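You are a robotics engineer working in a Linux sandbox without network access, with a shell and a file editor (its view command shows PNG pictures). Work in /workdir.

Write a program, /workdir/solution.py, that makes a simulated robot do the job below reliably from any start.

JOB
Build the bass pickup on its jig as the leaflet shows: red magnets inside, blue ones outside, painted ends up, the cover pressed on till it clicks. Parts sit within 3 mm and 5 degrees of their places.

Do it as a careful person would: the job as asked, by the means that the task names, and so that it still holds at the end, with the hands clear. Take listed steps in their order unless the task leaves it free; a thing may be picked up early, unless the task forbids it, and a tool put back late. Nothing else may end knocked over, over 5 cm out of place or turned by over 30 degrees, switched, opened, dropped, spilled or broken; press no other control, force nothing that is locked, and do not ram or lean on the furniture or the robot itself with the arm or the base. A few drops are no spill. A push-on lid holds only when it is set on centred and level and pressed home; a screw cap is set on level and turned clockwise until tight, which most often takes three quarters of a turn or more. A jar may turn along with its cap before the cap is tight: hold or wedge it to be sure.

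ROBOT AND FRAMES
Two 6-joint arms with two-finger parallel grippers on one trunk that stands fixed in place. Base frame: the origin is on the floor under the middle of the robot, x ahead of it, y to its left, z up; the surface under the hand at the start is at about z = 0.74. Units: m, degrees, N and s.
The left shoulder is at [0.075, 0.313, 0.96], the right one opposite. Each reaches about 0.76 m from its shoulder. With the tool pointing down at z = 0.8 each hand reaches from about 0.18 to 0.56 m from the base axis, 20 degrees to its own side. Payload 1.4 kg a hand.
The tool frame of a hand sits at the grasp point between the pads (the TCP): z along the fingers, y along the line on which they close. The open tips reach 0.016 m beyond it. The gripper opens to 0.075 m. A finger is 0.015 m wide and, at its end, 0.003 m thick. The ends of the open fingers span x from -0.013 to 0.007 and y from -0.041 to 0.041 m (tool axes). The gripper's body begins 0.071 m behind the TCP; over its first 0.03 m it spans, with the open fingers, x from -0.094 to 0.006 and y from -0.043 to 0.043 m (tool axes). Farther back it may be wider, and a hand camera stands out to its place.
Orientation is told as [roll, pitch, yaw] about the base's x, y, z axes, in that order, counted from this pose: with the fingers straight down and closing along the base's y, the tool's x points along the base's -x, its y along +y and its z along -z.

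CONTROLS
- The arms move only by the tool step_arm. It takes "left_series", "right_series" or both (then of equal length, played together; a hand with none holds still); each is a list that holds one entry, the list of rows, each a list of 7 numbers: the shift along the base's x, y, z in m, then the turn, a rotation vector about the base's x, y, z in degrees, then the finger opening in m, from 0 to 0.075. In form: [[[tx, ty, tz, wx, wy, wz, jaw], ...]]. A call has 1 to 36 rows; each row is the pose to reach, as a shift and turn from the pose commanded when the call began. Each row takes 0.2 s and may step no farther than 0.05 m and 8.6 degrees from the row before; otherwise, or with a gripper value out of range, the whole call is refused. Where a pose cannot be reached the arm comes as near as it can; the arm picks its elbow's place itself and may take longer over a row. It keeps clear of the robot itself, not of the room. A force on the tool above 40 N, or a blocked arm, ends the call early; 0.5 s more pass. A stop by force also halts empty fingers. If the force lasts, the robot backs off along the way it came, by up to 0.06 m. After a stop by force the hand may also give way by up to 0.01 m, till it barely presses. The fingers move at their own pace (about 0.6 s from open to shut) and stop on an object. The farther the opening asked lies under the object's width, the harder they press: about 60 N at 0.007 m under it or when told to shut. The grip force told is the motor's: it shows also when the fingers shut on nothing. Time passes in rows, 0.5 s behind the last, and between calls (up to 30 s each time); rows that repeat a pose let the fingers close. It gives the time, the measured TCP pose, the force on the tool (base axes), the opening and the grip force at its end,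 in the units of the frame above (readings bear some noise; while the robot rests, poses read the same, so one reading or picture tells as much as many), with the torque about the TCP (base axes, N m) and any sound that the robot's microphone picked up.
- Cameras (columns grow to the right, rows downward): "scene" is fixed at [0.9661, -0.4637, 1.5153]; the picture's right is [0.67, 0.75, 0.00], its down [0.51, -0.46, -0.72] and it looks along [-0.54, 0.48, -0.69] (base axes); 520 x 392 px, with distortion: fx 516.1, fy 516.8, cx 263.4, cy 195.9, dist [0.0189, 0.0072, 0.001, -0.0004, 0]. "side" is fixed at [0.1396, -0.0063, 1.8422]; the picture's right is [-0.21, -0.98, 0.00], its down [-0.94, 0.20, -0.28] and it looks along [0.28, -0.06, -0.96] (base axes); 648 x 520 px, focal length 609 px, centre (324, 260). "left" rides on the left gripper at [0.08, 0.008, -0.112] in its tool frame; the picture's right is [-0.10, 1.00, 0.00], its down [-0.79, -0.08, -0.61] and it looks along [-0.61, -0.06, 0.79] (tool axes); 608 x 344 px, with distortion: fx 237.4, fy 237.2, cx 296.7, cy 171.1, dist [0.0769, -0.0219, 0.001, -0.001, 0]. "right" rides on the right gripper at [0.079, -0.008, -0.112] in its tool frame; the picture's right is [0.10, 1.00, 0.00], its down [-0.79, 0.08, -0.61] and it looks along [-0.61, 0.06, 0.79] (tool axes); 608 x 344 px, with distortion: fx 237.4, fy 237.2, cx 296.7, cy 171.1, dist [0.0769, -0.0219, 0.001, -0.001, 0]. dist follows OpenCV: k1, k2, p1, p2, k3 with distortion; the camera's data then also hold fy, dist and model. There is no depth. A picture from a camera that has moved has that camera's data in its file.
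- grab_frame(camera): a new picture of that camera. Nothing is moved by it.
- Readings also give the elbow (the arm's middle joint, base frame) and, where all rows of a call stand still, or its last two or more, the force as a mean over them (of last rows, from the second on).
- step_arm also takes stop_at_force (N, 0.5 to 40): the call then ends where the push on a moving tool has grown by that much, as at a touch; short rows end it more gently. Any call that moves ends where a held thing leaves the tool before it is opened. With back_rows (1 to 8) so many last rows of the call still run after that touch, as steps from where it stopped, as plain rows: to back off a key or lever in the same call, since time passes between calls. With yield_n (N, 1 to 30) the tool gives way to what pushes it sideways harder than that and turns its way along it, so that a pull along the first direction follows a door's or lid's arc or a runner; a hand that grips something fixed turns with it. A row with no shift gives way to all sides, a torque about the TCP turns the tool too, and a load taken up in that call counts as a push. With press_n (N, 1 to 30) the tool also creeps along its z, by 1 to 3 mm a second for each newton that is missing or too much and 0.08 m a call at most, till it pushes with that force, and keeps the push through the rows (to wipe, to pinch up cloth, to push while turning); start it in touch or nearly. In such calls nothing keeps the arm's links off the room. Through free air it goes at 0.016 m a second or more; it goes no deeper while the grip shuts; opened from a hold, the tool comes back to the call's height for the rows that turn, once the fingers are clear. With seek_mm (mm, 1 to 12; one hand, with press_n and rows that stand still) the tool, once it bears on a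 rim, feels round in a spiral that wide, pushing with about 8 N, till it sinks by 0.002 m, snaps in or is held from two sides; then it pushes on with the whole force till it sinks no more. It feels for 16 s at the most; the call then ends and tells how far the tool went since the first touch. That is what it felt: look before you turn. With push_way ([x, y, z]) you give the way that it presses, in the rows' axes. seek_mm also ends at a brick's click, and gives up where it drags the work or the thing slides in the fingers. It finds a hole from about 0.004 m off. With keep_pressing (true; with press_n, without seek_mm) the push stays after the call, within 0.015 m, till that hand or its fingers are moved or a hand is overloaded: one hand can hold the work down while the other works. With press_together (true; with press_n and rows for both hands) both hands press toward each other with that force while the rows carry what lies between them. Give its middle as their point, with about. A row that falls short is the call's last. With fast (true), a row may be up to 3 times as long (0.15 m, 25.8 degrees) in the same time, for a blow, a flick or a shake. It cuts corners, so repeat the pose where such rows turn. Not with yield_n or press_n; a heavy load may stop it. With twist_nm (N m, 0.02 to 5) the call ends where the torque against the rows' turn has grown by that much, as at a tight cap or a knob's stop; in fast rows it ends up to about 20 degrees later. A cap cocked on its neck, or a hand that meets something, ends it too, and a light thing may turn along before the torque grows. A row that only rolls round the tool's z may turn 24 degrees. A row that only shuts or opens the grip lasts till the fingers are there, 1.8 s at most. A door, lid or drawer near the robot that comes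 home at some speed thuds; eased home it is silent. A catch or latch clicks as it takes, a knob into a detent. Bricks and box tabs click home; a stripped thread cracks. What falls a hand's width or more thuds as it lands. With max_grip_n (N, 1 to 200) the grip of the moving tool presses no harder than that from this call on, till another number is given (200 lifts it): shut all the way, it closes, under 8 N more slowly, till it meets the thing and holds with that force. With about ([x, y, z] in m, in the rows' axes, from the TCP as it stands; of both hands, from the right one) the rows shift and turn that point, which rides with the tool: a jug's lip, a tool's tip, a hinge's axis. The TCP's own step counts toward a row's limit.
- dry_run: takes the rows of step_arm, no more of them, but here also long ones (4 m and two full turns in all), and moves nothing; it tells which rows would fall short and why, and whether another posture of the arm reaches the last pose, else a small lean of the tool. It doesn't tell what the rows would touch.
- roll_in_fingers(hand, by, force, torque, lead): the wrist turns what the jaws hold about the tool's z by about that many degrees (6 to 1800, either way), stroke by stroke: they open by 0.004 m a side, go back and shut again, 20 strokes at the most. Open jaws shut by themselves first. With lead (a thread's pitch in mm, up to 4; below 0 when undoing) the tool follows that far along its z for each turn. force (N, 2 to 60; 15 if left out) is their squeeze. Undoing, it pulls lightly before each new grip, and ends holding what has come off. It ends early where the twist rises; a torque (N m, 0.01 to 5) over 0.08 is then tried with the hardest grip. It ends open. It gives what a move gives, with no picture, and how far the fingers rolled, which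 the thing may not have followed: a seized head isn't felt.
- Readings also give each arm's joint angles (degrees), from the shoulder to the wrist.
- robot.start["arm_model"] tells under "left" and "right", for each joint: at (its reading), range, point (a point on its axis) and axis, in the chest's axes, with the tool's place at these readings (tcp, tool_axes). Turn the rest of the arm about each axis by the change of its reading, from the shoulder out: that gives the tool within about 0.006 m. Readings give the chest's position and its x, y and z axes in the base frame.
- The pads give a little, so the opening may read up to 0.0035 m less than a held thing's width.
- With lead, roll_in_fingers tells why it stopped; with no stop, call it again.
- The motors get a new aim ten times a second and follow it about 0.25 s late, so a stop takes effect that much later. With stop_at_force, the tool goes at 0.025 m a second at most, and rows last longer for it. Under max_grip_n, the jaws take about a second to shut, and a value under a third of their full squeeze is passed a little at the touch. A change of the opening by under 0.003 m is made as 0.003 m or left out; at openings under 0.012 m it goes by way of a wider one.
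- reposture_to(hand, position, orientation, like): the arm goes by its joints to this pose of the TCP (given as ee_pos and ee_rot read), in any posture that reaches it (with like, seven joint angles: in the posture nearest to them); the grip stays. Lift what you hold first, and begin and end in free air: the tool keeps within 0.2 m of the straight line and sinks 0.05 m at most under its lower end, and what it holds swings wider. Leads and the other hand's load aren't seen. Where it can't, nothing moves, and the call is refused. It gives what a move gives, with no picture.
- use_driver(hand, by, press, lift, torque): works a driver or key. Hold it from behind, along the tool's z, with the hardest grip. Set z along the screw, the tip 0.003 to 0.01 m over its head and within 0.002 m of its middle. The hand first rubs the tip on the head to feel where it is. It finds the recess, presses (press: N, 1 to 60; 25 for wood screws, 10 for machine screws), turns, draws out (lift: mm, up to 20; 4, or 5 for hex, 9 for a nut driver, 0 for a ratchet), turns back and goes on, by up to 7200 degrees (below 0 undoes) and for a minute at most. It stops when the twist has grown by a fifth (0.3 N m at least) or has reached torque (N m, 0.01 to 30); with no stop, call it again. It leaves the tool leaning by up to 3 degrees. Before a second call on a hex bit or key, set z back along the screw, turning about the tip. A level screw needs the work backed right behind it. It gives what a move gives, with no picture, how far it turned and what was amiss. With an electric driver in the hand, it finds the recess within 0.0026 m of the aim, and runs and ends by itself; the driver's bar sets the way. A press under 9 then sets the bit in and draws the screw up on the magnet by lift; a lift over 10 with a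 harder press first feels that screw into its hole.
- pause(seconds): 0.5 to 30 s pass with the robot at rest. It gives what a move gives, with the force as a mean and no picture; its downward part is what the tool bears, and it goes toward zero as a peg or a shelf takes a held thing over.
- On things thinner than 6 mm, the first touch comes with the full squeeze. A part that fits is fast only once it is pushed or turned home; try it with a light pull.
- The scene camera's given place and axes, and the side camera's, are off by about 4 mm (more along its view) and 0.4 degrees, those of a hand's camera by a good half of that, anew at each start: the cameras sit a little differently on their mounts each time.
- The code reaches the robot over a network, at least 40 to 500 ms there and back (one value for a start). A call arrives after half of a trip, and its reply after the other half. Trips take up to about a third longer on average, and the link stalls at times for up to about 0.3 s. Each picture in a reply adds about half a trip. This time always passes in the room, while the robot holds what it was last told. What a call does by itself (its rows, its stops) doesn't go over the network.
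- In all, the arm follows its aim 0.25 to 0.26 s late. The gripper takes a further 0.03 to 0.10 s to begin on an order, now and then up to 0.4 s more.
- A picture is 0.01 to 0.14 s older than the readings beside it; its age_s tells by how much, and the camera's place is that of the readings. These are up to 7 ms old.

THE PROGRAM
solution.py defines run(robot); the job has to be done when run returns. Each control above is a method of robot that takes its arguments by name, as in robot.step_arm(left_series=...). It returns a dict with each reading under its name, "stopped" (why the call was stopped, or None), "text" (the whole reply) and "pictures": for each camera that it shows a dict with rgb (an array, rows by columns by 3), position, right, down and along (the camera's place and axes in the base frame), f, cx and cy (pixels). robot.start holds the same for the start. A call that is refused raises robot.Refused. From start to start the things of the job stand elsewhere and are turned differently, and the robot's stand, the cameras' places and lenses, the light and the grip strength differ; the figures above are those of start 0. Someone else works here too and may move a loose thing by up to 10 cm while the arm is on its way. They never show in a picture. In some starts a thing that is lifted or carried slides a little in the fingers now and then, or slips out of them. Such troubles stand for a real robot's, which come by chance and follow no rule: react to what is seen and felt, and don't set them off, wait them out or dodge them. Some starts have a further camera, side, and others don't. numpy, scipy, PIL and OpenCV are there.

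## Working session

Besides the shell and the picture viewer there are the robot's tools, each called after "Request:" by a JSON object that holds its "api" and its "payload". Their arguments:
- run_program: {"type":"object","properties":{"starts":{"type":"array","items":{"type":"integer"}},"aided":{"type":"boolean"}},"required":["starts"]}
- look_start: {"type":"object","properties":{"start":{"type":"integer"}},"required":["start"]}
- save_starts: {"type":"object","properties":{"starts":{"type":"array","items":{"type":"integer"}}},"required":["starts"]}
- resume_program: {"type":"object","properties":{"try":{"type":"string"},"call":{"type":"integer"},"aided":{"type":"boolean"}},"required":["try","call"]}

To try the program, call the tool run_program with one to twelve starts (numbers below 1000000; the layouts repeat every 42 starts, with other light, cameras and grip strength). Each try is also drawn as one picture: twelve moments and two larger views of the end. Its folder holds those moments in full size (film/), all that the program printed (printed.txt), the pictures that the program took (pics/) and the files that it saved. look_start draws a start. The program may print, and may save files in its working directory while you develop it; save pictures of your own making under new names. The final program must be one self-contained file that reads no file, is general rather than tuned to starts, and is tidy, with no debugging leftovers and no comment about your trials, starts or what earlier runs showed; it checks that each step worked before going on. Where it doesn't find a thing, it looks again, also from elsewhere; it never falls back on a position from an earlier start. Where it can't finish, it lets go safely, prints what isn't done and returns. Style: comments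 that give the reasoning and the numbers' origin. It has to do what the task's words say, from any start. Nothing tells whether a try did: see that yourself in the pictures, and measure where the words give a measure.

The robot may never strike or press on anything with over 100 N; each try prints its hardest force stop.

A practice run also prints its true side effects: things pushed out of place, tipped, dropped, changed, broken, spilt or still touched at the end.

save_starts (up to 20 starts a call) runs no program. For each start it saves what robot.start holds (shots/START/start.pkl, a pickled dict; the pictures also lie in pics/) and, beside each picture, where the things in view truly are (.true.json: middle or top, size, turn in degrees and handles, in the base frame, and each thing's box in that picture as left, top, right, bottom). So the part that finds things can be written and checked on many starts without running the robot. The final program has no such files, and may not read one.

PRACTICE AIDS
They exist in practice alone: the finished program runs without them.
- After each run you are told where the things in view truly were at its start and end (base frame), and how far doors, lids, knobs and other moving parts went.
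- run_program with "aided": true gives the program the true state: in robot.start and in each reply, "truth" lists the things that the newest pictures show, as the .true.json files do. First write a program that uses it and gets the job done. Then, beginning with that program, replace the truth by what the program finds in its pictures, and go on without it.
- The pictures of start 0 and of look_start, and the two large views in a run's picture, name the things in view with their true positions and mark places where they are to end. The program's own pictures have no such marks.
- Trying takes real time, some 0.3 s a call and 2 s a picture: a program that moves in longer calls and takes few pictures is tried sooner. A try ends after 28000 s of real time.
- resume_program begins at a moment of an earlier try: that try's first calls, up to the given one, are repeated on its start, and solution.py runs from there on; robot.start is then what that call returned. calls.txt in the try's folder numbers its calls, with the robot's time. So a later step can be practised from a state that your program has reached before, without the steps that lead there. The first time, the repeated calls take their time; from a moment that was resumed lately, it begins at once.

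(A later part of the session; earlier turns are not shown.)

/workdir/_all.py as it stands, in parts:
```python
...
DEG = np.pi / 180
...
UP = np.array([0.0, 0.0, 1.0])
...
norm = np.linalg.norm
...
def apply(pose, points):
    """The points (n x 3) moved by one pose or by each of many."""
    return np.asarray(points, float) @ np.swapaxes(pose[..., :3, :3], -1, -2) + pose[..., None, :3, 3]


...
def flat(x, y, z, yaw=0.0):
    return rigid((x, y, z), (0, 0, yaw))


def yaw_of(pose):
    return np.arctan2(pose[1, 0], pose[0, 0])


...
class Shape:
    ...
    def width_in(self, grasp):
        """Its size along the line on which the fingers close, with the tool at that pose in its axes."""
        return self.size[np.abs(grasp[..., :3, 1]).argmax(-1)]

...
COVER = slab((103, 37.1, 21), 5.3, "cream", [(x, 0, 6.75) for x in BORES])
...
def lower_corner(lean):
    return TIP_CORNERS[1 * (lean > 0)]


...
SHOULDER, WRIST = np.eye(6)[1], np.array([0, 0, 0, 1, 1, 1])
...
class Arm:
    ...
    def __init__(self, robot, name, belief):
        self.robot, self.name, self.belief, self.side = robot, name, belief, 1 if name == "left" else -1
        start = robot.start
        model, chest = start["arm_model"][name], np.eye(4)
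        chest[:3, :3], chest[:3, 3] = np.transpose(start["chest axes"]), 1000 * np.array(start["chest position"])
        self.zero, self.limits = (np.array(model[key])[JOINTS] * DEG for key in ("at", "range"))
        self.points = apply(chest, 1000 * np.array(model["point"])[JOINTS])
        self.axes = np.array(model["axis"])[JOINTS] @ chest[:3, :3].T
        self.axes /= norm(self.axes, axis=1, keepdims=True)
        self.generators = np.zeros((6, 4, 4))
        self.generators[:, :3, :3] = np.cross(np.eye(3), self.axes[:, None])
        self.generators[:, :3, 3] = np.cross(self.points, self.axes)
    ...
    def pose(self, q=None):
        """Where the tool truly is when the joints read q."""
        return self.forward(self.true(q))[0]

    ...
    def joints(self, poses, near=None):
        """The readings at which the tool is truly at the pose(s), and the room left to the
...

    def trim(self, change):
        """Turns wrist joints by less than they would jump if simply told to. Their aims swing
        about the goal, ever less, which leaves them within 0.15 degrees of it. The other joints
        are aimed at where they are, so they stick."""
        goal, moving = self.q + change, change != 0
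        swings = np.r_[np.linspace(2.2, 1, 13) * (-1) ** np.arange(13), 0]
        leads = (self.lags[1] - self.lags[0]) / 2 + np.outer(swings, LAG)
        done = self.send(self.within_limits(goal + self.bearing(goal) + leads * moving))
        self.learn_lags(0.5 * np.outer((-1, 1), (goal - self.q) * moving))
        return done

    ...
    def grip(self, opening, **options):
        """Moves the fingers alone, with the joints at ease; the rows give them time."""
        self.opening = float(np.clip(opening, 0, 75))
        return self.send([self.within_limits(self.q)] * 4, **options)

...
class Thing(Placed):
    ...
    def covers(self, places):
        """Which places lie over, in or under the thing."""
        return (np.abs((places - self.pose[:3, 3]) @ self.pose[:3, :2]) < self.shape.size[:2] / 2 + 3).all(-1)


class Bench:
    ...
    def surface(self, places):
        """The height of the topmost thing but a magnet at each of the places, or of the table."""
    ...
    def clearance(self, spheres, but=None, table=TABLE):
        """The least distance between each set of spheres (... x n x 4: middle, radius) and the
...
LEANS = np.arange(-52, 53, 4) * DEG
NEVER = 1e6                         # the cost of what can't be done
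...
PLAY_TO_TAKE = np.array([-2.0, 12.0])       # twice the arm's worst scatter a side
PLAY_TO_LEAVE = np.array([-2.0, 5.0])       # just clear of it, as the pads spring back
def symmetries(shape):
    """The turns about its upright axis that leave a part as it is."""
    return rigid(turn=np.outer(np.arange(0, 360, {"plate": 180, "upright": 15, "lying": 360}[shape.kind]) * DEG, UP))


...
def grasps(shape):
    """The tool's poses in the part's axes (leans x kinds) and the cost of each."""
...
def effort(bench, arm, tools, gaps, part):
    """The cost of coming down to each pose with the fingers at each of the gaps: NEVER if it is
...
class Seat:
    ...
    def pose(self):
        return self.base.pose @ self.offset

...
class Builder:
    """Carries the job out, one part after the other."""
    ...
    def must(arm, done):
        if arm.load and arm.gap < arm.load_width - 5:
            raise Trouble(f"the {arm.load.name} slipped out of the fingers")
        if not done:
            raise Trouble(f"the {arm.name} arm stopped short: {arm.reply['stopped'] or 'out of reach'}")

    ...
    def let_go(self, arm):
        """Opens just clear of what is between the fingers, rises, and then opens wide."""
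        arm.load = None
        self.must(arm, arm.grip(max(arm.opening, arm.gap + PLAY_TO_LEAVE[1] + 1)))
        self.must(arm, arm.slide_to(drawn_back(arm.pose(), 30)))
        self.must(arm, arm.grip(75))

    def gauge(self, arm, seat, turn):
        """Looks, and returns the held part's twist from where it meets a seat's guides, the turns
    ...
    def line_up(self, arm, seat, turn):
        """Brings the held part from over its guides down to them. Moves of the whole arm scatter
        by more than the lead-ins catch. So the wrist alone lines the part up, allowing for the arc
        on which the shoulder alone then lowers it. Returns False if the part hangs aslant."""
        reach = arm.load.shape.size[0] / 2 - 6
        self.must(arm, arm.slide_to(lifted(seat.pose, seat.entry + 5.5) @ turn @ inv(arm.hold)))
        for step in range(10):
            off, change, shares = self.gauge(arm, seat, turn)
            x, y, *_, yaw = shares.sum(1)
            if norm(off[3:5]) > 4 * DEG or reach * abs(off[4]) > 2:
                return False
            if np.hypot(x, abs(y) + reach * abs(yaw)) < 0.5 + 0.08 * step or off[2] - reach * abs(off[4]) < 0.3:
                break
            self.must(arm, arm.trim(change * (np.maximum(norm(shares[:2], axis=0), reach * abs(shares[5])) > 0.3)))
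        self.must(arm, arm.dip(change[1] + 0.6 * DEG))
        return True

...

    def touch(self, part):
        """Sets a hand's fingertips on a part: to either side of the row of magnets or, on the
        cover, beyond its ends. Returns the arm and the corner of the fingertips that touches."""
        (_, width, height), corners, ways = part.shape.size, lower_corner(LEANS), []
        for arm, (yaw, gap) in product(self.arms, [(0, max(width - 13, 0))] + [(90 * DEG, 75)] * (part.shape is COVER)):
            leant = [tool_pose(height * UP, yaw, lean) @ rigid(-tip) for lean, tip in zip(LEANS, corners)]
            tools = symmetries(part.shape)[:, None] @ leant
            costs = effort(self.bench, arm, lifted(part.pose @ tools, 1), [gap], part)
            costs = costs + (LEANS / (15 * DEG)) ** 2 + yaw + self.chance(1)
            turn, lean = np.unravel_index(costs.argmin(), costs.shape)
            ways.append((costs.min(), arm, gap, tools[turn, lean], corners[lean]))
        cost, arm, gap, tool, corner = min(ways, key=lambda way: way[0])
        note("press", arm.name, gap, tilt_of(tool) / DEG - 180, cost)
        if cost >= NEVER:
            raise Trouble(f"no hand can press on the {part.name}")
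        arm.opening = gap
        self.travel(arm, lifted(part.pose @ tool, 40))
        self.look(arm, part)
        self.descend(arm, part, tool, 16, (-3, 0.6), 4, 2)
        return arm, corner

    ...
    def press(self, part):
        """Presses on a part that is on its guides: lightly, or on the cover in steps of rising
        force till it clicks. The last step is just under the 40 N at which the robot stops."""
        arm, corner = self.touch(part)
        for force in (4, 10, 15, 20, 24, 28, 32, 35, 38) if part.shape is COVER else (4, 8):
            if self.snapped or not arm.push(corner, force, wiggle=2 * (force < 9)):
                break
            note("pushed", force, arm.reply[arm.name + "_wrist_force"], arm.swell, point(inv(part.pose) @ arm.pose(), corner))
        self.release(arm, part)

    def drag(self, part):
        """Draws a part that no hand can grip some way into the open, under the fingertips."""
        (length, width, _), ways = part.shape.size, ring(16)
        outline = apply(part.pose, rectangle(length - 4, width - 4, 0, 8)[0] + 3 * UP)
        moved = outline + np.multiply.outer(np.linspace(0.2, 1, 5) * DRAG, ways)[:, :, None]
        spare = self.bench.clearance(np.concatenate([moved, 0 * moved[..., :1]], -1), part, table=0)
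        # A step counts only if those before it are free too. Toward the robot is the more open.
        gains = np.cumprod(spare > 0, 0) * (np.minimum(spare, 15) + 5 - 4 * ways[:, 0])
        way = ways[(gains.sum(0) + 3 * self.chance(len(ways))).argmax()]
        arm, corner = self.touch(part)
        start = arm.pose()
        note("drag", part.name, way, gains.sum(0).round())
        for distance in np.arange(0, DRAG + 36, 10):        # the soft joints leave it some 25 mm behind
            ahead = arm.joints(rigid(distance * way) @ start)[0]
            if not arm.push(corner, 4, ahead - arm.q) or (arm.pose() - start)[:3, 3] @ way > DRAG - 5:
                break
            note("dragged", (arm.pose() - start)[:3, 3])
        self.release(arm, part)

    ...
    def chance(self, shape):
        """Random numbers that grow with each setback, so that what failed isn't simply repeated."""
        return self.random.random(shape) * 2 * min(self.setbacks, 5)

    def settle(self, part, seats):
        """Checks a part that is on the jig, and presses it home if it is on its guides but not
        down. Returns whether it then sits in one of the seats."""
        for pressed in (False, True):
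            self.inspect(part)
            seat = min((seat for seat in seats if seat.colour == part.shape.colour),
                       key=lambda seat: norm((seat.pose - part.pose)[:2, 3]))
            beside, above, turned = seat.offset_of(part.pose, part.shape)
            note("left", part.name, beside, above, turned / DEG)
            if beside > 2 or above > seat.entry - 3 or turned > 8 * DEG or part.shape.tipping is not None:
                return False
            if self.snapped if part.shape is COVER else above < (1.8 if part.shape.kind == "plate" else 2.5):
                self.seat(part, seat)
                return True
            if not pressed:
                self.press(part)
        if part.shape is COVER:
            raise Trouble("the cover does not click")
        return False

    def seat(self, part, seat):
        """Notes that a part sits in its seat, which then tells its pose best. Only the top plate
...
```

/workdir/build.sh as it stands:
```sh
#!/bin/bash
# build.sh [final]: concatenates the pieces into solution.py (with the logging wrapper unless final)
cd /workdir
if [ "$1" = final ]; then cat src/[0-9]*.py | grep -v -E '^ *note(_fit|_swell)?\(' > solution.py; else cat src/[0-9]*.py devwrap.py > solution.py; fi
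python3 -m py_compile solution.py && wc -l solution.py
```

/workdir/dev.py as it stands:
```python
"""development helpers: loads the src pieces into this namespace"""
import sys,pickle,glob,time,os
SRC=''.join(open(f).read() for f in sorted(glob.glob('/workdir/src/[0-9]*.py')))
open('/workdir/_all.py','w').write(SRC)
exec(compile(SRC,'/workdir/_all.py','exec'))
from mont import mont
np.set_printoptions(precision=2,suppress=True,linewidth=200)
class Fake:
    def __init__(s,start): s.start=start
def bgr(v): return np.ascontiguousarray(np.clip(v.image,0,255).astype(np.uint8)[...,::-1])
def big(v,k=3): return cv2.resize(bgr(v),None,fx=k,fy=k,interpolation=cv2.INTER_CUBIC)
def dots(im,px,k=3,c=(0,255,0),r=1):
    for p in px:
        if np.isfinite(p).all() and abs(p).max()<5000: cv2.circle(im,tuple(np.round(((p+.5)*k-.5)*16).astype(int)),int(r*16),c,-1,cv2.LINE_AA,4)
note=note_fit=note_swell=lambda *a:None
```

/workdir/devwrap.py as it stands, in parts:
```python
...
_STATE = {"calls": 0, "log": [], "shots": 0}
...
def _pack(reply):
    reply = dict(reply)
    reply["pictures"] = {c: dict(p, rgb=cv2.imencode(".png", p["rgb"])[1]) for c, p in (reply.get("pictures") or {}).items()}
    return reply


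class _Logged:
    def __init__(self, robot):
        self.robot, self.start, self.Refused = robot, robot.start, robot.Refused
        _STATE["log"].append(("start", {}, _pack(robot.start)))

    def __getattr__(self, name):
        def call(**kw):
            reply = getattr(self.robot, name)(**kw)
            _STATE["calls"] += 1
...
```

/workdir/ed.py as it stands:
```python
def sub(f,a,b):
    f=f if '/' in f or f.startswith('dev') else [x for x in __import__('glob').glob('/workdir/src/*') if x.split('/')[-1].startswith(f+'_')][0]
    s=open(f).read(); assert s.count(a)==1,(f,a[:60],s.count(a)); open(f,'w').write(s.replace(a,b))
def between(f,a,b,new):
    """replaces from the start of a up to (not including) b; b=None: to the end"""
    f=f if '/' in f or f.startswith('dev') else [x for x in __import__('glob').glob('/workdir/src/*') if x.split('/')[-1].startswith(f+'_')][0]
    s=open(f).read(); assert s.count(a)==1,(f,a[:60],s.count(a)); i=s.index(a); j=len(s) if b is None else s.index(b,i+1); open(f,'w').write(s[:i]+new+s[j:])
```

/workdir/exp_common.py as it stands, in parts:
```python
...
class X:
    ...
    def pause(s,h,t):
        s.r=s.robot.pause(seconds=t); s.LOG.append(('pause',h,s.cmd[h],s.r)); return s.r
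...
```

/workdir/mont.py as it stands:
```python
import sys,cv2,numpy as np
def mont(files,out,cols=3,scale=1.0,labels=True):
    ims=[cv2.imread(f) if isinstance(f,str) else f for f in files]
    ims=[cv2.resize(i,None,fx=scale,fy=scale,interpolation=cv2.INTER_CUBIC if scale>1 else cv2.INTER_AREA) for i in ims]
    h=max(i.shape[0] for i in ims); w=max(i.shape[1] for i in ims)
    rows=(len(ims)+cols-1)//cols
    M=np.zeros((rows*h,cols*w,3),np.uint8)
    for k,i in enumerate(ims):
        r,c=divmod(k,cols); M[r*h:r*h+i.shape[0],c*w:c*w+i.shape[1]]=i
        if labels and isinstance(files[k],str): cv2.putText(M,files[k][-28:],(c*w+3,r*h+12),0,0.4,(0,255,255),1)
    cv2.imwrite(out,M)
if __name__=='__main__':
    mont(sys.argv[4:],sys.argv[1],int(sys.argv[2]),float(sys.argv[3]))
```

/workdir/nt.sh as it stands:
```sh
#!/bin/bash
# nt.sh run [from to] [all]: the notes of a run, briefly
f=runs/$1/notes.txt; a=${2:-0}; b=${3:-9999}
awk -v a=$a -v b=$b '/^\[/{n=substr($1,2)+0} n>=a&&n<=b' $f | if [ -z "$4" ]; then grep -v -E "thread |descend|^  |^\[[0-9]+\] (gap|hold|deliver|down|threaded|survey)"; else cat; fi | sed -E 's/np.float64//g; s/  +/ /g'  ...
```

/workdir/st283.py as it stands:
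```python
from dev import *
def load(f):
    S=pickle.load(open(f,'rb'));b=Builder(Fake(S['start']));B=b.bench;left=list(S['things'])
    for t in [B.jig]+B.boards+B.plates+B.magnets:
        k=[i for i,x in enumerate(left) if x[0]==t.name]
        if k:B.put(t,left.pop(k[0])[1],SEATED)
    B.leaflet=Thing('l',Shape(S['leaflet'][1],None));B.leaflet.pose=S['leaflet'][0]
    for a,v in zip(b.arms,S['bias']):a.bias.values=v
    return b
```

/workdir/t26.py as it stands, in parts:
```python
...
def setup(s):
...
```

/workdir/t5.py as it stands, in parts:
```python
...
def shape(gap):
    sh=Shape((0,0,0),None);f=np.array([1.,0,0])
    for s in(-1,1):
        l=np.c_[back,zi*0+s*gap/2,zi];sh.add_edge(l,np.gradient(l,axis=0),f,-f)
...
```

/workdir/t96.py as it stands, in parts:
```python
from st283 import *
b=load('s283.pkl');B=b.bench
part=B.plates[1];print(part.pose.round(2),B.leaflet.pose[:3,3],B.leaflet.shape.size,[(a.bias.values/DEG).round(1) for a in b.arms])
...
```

```bash
cd /workdir && cp -r src src_049 && python - <<'E'
from ed import *
# any yaw for dragging
sub('6','''    def touch(self, part):
        """Sets a hand's fingertips on a part: to either side of the row of magnets or, on the
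        cover, beyond its ends. Returns the arm and the corner of the fingertips that touches."""
        (_, width, height), corners, ways = part.shape.size, lower_corner(LEANS), []
        for arm, (yaw, gap) in product(self.arms, [(0, max(width - 13, 0))] + [(90 * DEG, 75)] * (part.shape is COVER)):
''','''    def touch(self, part, yaws=(0,)):
        """Sets a hand's fingertips on a part: to either side of the row of magnets or, on the
        cover, beyond its ends; with other yaws, also askew. Returns the arm and the corner of the
        fingertips that touches."""
        (_, width, height), corners, ways = part.shape.size, lower_corner(LEANS), []
        stances = [(yaw, max(width - 13, 0)) for yaw in yaws] + [(90 * DEG, 75)] * (part.shape is COVER)
        for arm, (yaw, gap) in product(self.arms, stances):
''')
sub('6','(LEANS / (15 * DEG)) ** 2 + yaw + self.chance(1)','(LEANS / (15 * DEG)) ** 2 + abs(yaw) + self.chance(1)')
sub('6','''        """Draws a part that no hand can grip some way into the open, under the fingertips."""
''','''        """Draws a part that no hand can grip some way into the open, under the fingertips. These
        need not be square with it, so the hand can lean toward it and reach farther than to grip."""
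''')
sub('6','''        arm, corner = self.touch(part)
        start = arm.pose()
''','''        arm, corner = self.touch(part, np.arange(-150, 181, 30) * DEG)
        start = arm.pose()
''')
sub('6','''        """Opens just clear of what is between the fingers, rises, and then opens wide."""
        arm.load = None
        self.must(arm, arm.grip(max(arm.opening, arm.gap + PLAY_TO_LEAVE[1] + 1)))
''','''        """Opens just clear of whatever the fingers are shut on, rises, and then opens wide."""
        arm.load = None
        self.must(arm, arm.grip(arm.gap + PLAY_TO_LEAVE[1] + 1 if arm.gap > arm.opening + 1 else arm.opening))
''')
# anchored trims
sub('3','''    def trim(self, change):
''','''    def trim(self, change, posture):
''')
sub('3','''        are aimed at where they are, so they stick."""
        goal, moving = self.q + change, change != 0
''','''        are to stick in the given posture; aimed at their own readings, they might creep on and on."""
        goal, moving = np.where(WRIST, self.q + change, posture), change != 0
''')
sub('6','''        for step in range(10):
            off, change, shares = self.gauge(arm, seat, turn)
''','''        posture = arm.q
        for step in range(10):
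            off, change, shares = self.gauge(arm, seat, turn)
''')
sub('6','''            self.must(arm, arm.trim(change * (np.maximum(norm(shares[:2], axis=0), reach * abs(shares[5])) > 0.3)))
''','''            worthwhile = np.maximum(norm(shares[:2], axis=0), reach * abs(shares[5])) > 0.3
            self.must(arm, arm.trim(change * worthwhile, posture))
''')
sub('6','if beside > 2 or above > seat.entry - 3','if beside > 3 or above > seat.entry - 3')
sub('devwrap.py','''        self.robot, self.start, self.Refused = robot, robot.start, robot.Refused
        _STATE["log"].append(("start", {}, _pack(robot.start)))
''','''        self.robot, self.start, self.Refused = robot, robot.start, robot.Refused
        if not all(h in (self.start.get("pictures") or {}) for h in ("left", "right")):      # a resumed try
            self.start = dict(_RESUMED, **robot.pause(seconds=0.5))
            self.start["pictures"] = {h: robot.grab_frame(camera=h)["pictures"][h] for h in ("left", "right")}
        _STATE["log"].append(("start", {}, _pack(self.start)))
''')
E
cat > t98.py <<'E'
from st283 import *
b=load('s283.pkl');B=b.bench;part=B.plates[1]
import dev
class Stop(Exception):pass
def travel(self,arm,goal):
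    print(arm.name,goal.round(2),arm.joints(goal));raise Stop()
dev.note=print
Builder.travel=travel
for s in range(4):
    b.setbacks=s
    try:b.drag(part)
    except Stop:pass
S=pickle.load(open('s283.pkl','rb'))['start']
open('resumed.py','w').write('\n_RESUMED = '+repr({'arm_model':S['arm_model']})+'\n')
E
python t98.py; wc -c resumed.py; awk 'length>120' src/*.py | grep -v note
```

```text
press right 16.25 -23.99999999999997 3.818374052663107
right [[ -0.71  -0.63   0.31 580.26]
 [ -0.58   0.78   0.25 -90.44]
 [ -0.4   -0.    -0.92 822.53]
 [  0.     0.     0.     1.  ]] (array([ 0.39,  1.09,  0.8 ,  0.82,  1.5 , -0.25]), array(8.37))
press right 16.25 -23.99999999999997 5.512661319354743
right [[ -0.9   -0.16   0.4  580.05]
 [ -0.14   0.99   0.06 -89.96]
 [ -0.4   -0.    -0.92 822.53]
 [  0.     0.     0.     1.  ]] (array([0.42, 1.08, 0.82, 0.8 , 1.72, 0.25]), array(8.81))
press right 16.25 -23.99999999999997 3.9318355131171914
right [[ -0.71  -0.63   0.31 580.26]
 [ -0.58   0.78   0.25 -90.44]
 [ -0.4   -0.    -0.92 822.53]
 [  0.     0.     0.     1.  ]] (array([ 0.39,  1.09,  0.8 ,  0.82,  1.5 , -0.25]), array(8.37))
press right 16.25 -23.99999999999997 4.331961780167735
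right [[ -0.9   -0.16   0.4  580.05]
 [ -0.14   0.99   0.06 -89.96]
 [ -0.4   -0.    -0.92 822.53]
 [  0.     0.     0.     1.  ]] (array([0.42, 1.08, 0.82, 0.8 , 1.72, 0.25]), array(8.81))
1467 resumed.py
```

```bash
cd /workdir && ./build.sh && cat resumed.py >> solution.py && sed -n 117,124p runs/049_start283/calls.txt
```

```text
2182 solution.py
117 254.1 s step_arm
118 254.2 s grab_frame
119 257.0 s step_arm
120 257.9 s reposture_to
121 259.4 s step_arm
122 260.8 s step_arm
123 263.1 s step_arm
124 264.5 s step_arm
```

Request:
{"api": "resume_program", "payload": {"try": "049_start283", "call": 124}}

```text
start 283: the program ran to its end; ended at 1128 s after 388 calls; force stops 0; side effects: none; picture: runs/050_start283/film.png
truly, at the start (base frame, m): brass baseplate middle [0.479, 0.318, 0.756], turned -4.0 degrees; copper coil middle [0.592, -0.108, 0.759], turned -70.0 degrees; short magnet middle [0.483, -0.253, 0.752], turned -175.0 degrees; tall magnet middle [0.482, -0.218, 0.753], turned -31.0 degrees; tall magnet middle [0.479, -0.148, 0.753], turned 96.0 degrees; short magnet middle [0.54, -0.1, 0.756], turned -47.0 degrees; top plate middle [0.577, 0.262, 0.759], turned 0.0 degrees; pickup cover middle [0.577, 0.192, 0.76], turned 0.0 degrees; plate board middle [0.57, 0.265, 0.748], turned -90.0 degrees; pickup jig middle [0.57, 0.05, 0.753], turned -90.0 degrees; red patch plug middle [0.56, 0.435, 0.747], turned -178.0 degrees; yellow patch plug middle [0.56, -0.336, 0.747], turned 2.0 degrees; yellow patch lead middle [0.58, -0.459, 0.743]; red patch plug middle [0.6, 0.435, 0.747], turned -178.0 degrees; yellow patch plug middle [0.6, -0.336, 0.747], turned 2.0 degrees; green patch plug middle [0.64, 0.435, 0.747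], turned -178.0 degrees
truly, at the end (base frame, m): brass baseplate middle [0.57, 0.05, 0.763], turned 90.0 degrees; copper coil middle [0.569, 0.051, 0.768], turned -90.0 degrees; short magnet middle [0.569, 0.022, 0.772], turned -135.0 degrees; tall magnet middle [0.569, 0.041, 0.774], turned 15.0 degrees; tall magnet middle [0.569, 0.061, 0.774], turned 134.0 degrees; short magnet middle [0.569, 0.08, 0.772], turned -135.0 degrees; top plate middle [0.569, 0.051, 0.777], turned -90.0 degrees; pickup cover middle [0.57, 0.05, 0.771], turned -90.0 degrees; yellow patch plug middle [0.56, -0.336, 0.747], turned 2.0 degrees; red patch plug middle [0.56, 0.435, 0.747], turned -178.0 degrees; yellow patch lead middle [0.58, -0.459, 0.743]; plate board middle [0.57, 0.265, 0.748], turned -90.0 degrees; yellow patch plug middle [0.6, -0.336, 0.747], turned 2.0 degrees; red patch plug middle [0.6, 0.435, 0.747], turned -178.0 degrees; red patch lead middle [0.581, 0.559, 0.743]; blue patch plug middle [0.64, -0.336, 0.747], turned 2.0 degrees
truly, parts that move: middle fret slides from 0 (shut) to 2 (open) mm: 0 at the start, 0 to 0 on the way, 0 at the end
Setback: no hand could grip the coil where it lay
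Setback: the blue magnet is not where it was
The pickup is built and its cover has clicked.
cpu 181 s, calls 385, t 1127.5
```

```bash
cd /workdir; ./nt.sh 050_start283 0 100 a | grep -v -E "slabs|thread" | head -70; ./nt.sh 050_start283 100 | grep -v slabs | head -50
```

```text
[15] survey 
 jig [563.80 53.30 740.00] -90 0 
 plate board [562.10 268.10 740.00] -90 0 
 magnet board [ 565.00 -162.10 740.00] -89 0 
 baseplate [563.40 54.00 755.90] -90 0 
 coil [581.10 -85.10 751.70] -80 0 
 top plate [568.70 265.50 756.80] -180 0 
 cover [569.30 195.40 749.30] -180 0 
 blue magnet [534.30 -96.50 745.00] 0 0 
 red magnet [ 478.70 -216.00 740.00] 0 0 
 red magnet [ 474.90 -145.30 740.00] 0 0 
 blue magnet [ 479.40 -250.90 740.00] 0 0
[17] left baseplate 0.54 -0.28 0.37
[17] route coil left c1000001.9 lean24 x-10 z6.1 yaw-81
[17] press right 16.25 -24.00 4.02
[23] descend coil [ 0.04 -0.78 0.32] -0.63 
[23] drag coil [-0.98 0.20 0.00] [18.00 16.00 14.00 14.00 17.00 27.00 42.00 57.00 57.00 54.00 49.00 42.00 34.00 27.00 21.00 18.00]
[24] dragged [-0.70 0.22 -1.70]
[25] dragged [-1.57 1.98 -1.48]
[26] dragged [-2.78 2.47 -1.52]
[27] dragged [-8.16 4.16 -0.44]
[28] dragged [-17.27 7.49 -0.91]
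[33] TROUBLE no hand could grip the coil where it lay
[47] survey 
 jig [561.80 53.30 740.00] -90 0 
 plate board [560.70 267.90 740.00] -90 0 
 magnet board [ 562.40 -162.30 740.00] -89 0 
 baseplate [561.80 53.30 756.10] -90 0 
 coil [553.20 -78.50 751.90] -77 15 
 top plate [567.30 265.40 756.60] -180 0 
 cover [567.60 195.50 749.20] -180 0 
 blue magnet [531.80 -96.60 745.00] 0 0 
 red magnet [ 472.50 -145.60 740.00] 0 0 
 red magnet [ 476.00 -215.90 740.00] 0 0 
 blue magnet [ 476.60 -250.60 740.00] 0 0
[47] route coil left c9.6 lean-28 x-18 z10.5 yaw-78
[53] descend coil [-0.18 1.08 0.54] 0.02 
[54] gap 29.10
[56] hold [ 0.49 -0.10 1.35 -0.13 -0.26 0.06]
[56] deliver 2.58 3 4.00
[77] left coil 0.94 0.13 0.15
[77] route red magnet right c6.3 lean4 x-0 z15.5 yaw-0 ->rest [390.00 0.00]
[85] descend red magnet [-0.14 -0.06 -0.68] -0.06 
[86] gap 10.40
[88] hold [ 0.75 0.03 0.27 -0.10 -0.13 0.00]
[88] deliver 0.00 0.50
[92] down [387.16 -3.05 738.07] 0.88
[97] left red magnet [386.62 -2.20 740.00]
[97] route red magnet left c1.3 lean28 x-2 z16.0 yaw45
[132] left red magnet 0.37 -0.60 0.45
[132] route blue magnet right c5.9 lean4 x-0 z12.5 yaw134 ->rest [390.00 0.00]
[154] left blue magnet [390.19 -0.97 740.01]
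[154] route blue magnet left c0.9 lean24 x-2 z12.9 yaw45
[158] TROUBLE the blue magnet is not where it was
[175] route blue magnet left c3.3 lean20 x-2 z12.8 yaw45
[201] left blue magnet 0.29 -0.73 0.21
[201] route red magnet right c6.5 lean4 x-0 z15.5 yaw-0 ->rest [390.00 0.00]
[221] left red magnet [389.56 -1.56 740.01]
[221] route red magnet left c1.5 lean28 x-2 z16.0 yaw45
[252] left red magnet 0.31 -0.63 0.58
[252] route blue magnet right c7.7 lean4 x-0 z12.5 yaw-0 ->rest [390.00 -0.00]
[272] left blue magnet [389.19 -1.09 740.02]
[272] route blue magnet left c2.7 lean28 x-2 z15.0 yaw45
[305] left blue magnet 0.34 -0.87 0.35
[305] route top plate left c6.8 lean-28 x-10 z1.5 yaw-1
[333] left top plate 0.55 -0.25 0.26
[335] top plate [-0.25 -0.55 -0.05 0.03 0.00 -0.20]
[335] route cover left c5.1 lean-28 x-10 z13.5 yaw-1
[368] left cover 0.64 1.35 0.33
[368] press left 24.10 -24.00 3.49
[375] pushed 4 [-0.2, 0.5, 5.4] ((0.0), (37.93065906342762)) [ 0.62 -1.79 17.28]
[376] pushed 10 [1.1, 0.5, 10.6] ((0.0), (76.26384251185024)) [-0.03 -2.14 15.50]
[377] pushed 15 [-0.1, 0.3, 15.2] ((0.0), (107.40218791501441)) [-0.67 -3.43 13.36]
[378] !! None | ['heard: snap']
[378] pushed 20 [-0.9, 0.9, 21.3] ((0.0), (137.4053645880205)) [-1.75 -5.32 9.38]
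[384] left cover 0.32 0.12 0.46
```

```bash
cd /workdir && ./nt.sh 050_start283 154 176 a | grep -v slabs; ls runs/050_start283/fits | sed -n '60,80p' | tr '\n' ' '; python mont.py v/a.png 2 0.5 runs/050_start283/fits/154.jpg runs/050_start283/fits/158.jpg
```

```text
[154] left blue magnet [390.19 -0.97 740.01]
[154] route blue magnet left c0.9 lean24 x-2 z12.9 yaw45
[158] TROUBLE the blue magnet is not where it was
[175] survey 
 jig [562.30 47.70 740.00] -90 0 
 plate board [563.70 262.60 740.00] -91 0 
 magnet board [ 560.20 -168.00 740.00] -90 0 
 baseplate [561.70 48.30 755.80] -90 0 
 coil [561.20 48.70 760.90] -90 0 
 top plate [570.20 259.90 756.80] 180 0 
 cover [569.80 189.90 749.30] 180 0 
 blue magnet [426.30 45.70 740.00] 0 0 
 red magnet [561.30 58.50 760.90] -90 0 
 red magnet [ 472.80 -220.50 740.00] 0 0 
 blue magnet [ 473.40 -255.10 740.00] 0 0
[175] route blue magnet left c3.3 lean20 x-2 z12.8 yaw45
171.jpg 173.jpg 175.jpg 179.jpg 181.jpg 183.jpg 186.jpg 188.jpg 190.jpg 192.jpg 194.jpg 196.jpg 201.jpg 205.jpg 207.jpg 209.jpg 212.jpg 214.jpg 221.jpg 225.jpg 227.jpg 
```

View /workdir/v/a.png

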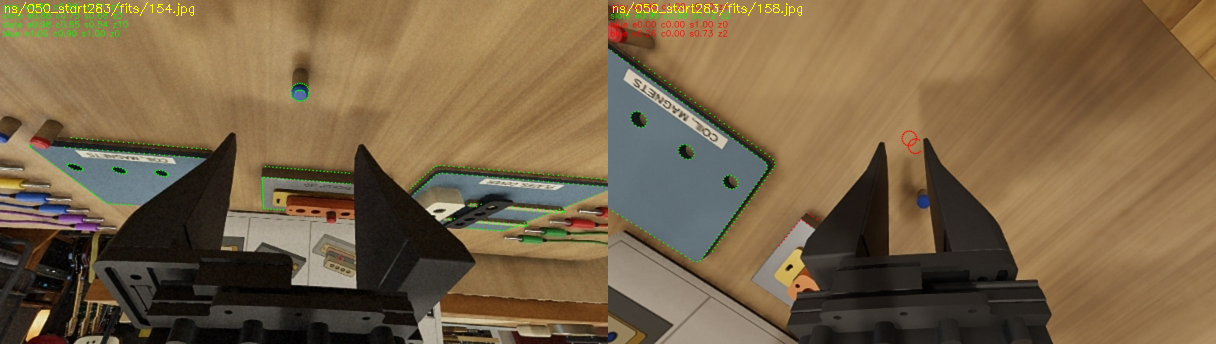

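```bash
cd /workdir && cat > t99.py <<'E'
"""parts moved by up to 100 mm: is there a grip, or else a drag?"""
from t26 import *
class Stop(Exception):pass
def travel(self,arm,goal):raise Stop()
Builder.travel=travel
rng=np.random.default_rng(int(sys.argv[1]));t0=time.time();n={}
def take_cost(b,part):
    best=NEVER
    for arm in b.arms:
        tools=(part.pose@symmetries(part.shape))[:,None,None]@grasps(part.shape)[0];w=part.shape.width_in(grasps(part.shape)[0][0])
        for x in set(w):best=min(best,effort(b.bench,arm,tools[:,:,w==x],x+PLAY_TO_TAKE,part).min())
    return best
B0={}
while time.time()-t0<480:
    s=int(rng.integers(42))
    if s not in B0:B0[s]=setup(s)
    b=B0[s];B=b.bench;parts=B.plates+B.magnets;part=parts[rng.integers(8)];old=part.pose
    if part.shape.kind=='lying':continue
    a=rng.uniform(0,2*np.pi);r=rng.uniform(20,100)
    P=flat(old[0,3]+r*np.cos(a),old[1,3]+r*np.sin(a),0,yaw_of(old)+rng.uniform(-30,30)*DEG)
    part.pose=None
    L,W,H=part.shape.size;pts=apply(P,np.array([(x,y,0) for x in np.linspace(-L/2,L/2,12) for y in (-W/2,0,W/2)]))
    h=B.surface(pts)
    if h.max()-h.min()<1:
        P[2,3]=h.max();pts[:,2]=h.max()+4
        if B.clearance(np.c_[np.vstack([pts,pts+(H-4)*UP]),np.zeros(2*len(pts))])>2 and not B.jig.covers(P[:3,3]):
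            part.pose=P;c=take_cost(b,part);res='grip'
            if c>=NEVER:
                res='STUCK'
                if part.shape.kind!='upright':
                    try:b.drag(part)
                    except Stop:res='drag'
                    except Trouble:pass
                print(s,part.name,res,P[:3,3].round(),round(yaw_of(P)/DEG),'jig',B.jig.pose[:2,3].round(),flush=True)
            n[part.name,res]=n.get((part.name,res),0)+1
    part.pose=old
print(sorted(n.items()))
E
export OMP_NUM_THREADS=1 OPENBLAS_NUM_THREADS=1; python t99.py 1 > o_l0.txt & sleep 3; python t99.py 2 > o_l1.txt; wait; grep -h STUCK o_l0.txt o_l1.txt | grep -v '^\[' | sort -k2,3 | head -60; tail -qn1 o_l0.txt o_l1.txt
```

```text
[(('baseplate', 'grip'), 4), (('blue magnet', 'grip'), 146), (('coil', 'drag'), 2), (('coil', 'grip'), 28), (('cover', 'grip'), 13), (('red magnet', 'grip'), 156)]
[(('baseplate', 'grip'), 11), (('blue magnet', 'grip'), 147), (('coil', 'drag'), 3), (('coil', 'grip'), 25), (('cover', 'grip'), 6), (('red magnet', 'grip'), 165), (('top plate', 'grip'), 3)]
```

```bash
cd /workdir && ./build.sh final && python t70.py; awk 'length>120' solution.py | head; grep -n -i -E "\bnote\(|note_|start [0-9]|\brun [0-9]|trial|debug|open\(|pickle|truth|TODO" solution.py; diff frozen/solution_045.py solution.py; cp solution.py frozen/solution_051.py; cp -r src src_051
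```

```text
2018 solution.py
785c785,786
<         within 12 degrees of that it no longer governs the reach, so that counts as its limit."""
---
>         within 14 degrees of that it hardly governs the reach and the hand may swing, so that
>         counts as its limit."""
791c792
<         room = np.minimum(room, (low[..., 2] - 26 * DEG) / 2)
---
>         room = np.minimum(room, (low[..., 2] - 28 * DEG) / 2)
944c945
<     def trim(self, change):
---
>     def trim(self, change, posture):
947,948c948,949
<         are aimed at where they are, so they stick."""
<         goal, moving = self.q + change, change != 0
---
>         are to stick in the given posture; aimed at their own readings, they might creep on and on."""
>         goal, moving = np.where(WRIST, self.q + change, posture), change != 0
1663c1664
<         self.travel(arm, drawn_back(planned, 60))
---
>         self.travel(arm, lifted(drawn_back(planned, 25), 35))       # all aslant, it might stretch the arm
1693,1694c1694,1696
<         allowed for in the next. A hand that stays a little high all the same has met what the
<         part lies on, so the bounds widen."""
---
>         allowed for in the next. In free air a hand ends at most 4 mm over its aim. If it is meant to
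>         touch and stays higher, it has landed: aiming deeper would only press harder, and it may
>         seem high by what pictures can err in depth."""
1697c1699
<         middle = (low + high) / 2 * up
---
>         middle, free = (low + high) / 2 * up, low + high > -1
1703c1705,1707
<             self.must(arm, arm.slide_to(rigid(allowance + middle) @ part.pose @ tool, free=low + high > -1))
---
>             aim = rigid(allowance + middle) @ part.pose @ tool
>             self.must(arm, arm.slide_to(aim, free=free))
>             landed = not free and (arm.pose() - aim)[:3, 3] @ up > 4.5
1706,1707c1710,1711
<             if (low - 0.25 * attempt < error @ up < high + 0.4 * attempt and abs(error @ closing) < across
<                     and abs(error @ np.cross(closing, up)) < along + 0.2 * attempt):
---
>             if (low - 0.25 * attempt < error @ up < high + 0.4 * attempt + 3.5 * landed
>                     and abs(error @ closing) < across and abs(error @ np.cross(closing, up)) < along + 0.2 * attempt):
1709c1713,1714
<             allowance -= 0.5 * np.clip(error - middle, -4, 4)
---
>             miss = np.clip(error - middle, -4, 4)
>             allowance -= 0.5 * (miss - landed * (miss @ up) * up)
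1791c1796
<         """Opens just clear of what is between the fingers, rises, and then opens wide."""
---
>         """Opens just clear of whatever the fingers are shut on, rises, and then opens wide."""
1793c1798
<         self.must(arm, arm.grip(max(arm.opening, arm.gap + PLAY_TO_LEAVE[1] + 1)))
---
>         self.must(arm, arm.grip(arm.gap + PLAY_TO_LEAVE[1] + 1 if arm.gap > arm.opening + 1 else arm.opening))
1814a1820
>         posture = arm.q
1822c1828,1829
<             self.must(arm, arm.trim(change * (np.maximum(norm(shares[:2], axis=0), reach * abs(shares[5])) > 0.3)))
---
>             worthwhile = np.maximum(norm(shares[:2], axis=0), reach * abs(shares[5])) > 0.3
>             self.must(arm, arm.trim(change * worthwhile, posture))
1845c1852
<     def touch(self, part):
---
>     def touch(self, part, yaws=(0,)):
1847c1854,1855
<         cover, beyond its ends. Returns the arm and the corner of the fingertips that touches."""
---
>         cover, beyond its ends; with other yaws, also askew. Returns the arm and the corner of the
>         fingertips that touches."""
1849c1857,1858
<         for arm, (yaw, gap) in product(self.arms, [(0, max(width - 13, 0))] + [(90 * DEG, 75)] * (part.shape is COVER)):
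---
>         stances = [(yaw, max(width - 13, 0)) for yaw in yaws] + [(90 * DEG, 75)] * (part.shape is COVER)
>         for arm, (yaw, gap) in product(self.arms, stances):
1853c1862
<             costs = costs + (LEANS / (15 * DEG)) ** 2 + yaw + self.chance(1)
---
>             costs = costs + (LEANS / (15 * DEG)) ** 2 + abs(yaw) + self.chance(1)
1881c1890,1891
<         """Draws a part that no hand can grip some way into the open, under the fingertips."""
---
>         """Draws a part that no hand can grip some way into the open, under the fingertips. These
>         need not be square with it, so the hand can lean toward it and reach farther than to grip."""
1889c1899
<         arm, corner = self.touch(part)
---
>         arm, corner = self.touch(part, np.arange(-150, 181, 30) * DEG)
1944c1954
<             if beside > 2 or above > seat.entry - 3 or turned > 8 * DEG or part.shape.tipping is not None:
---
>             if beside > 3 or above > seat.entry - 3 or turned > 8 * DEG or part.shape.tipping is not None:
```

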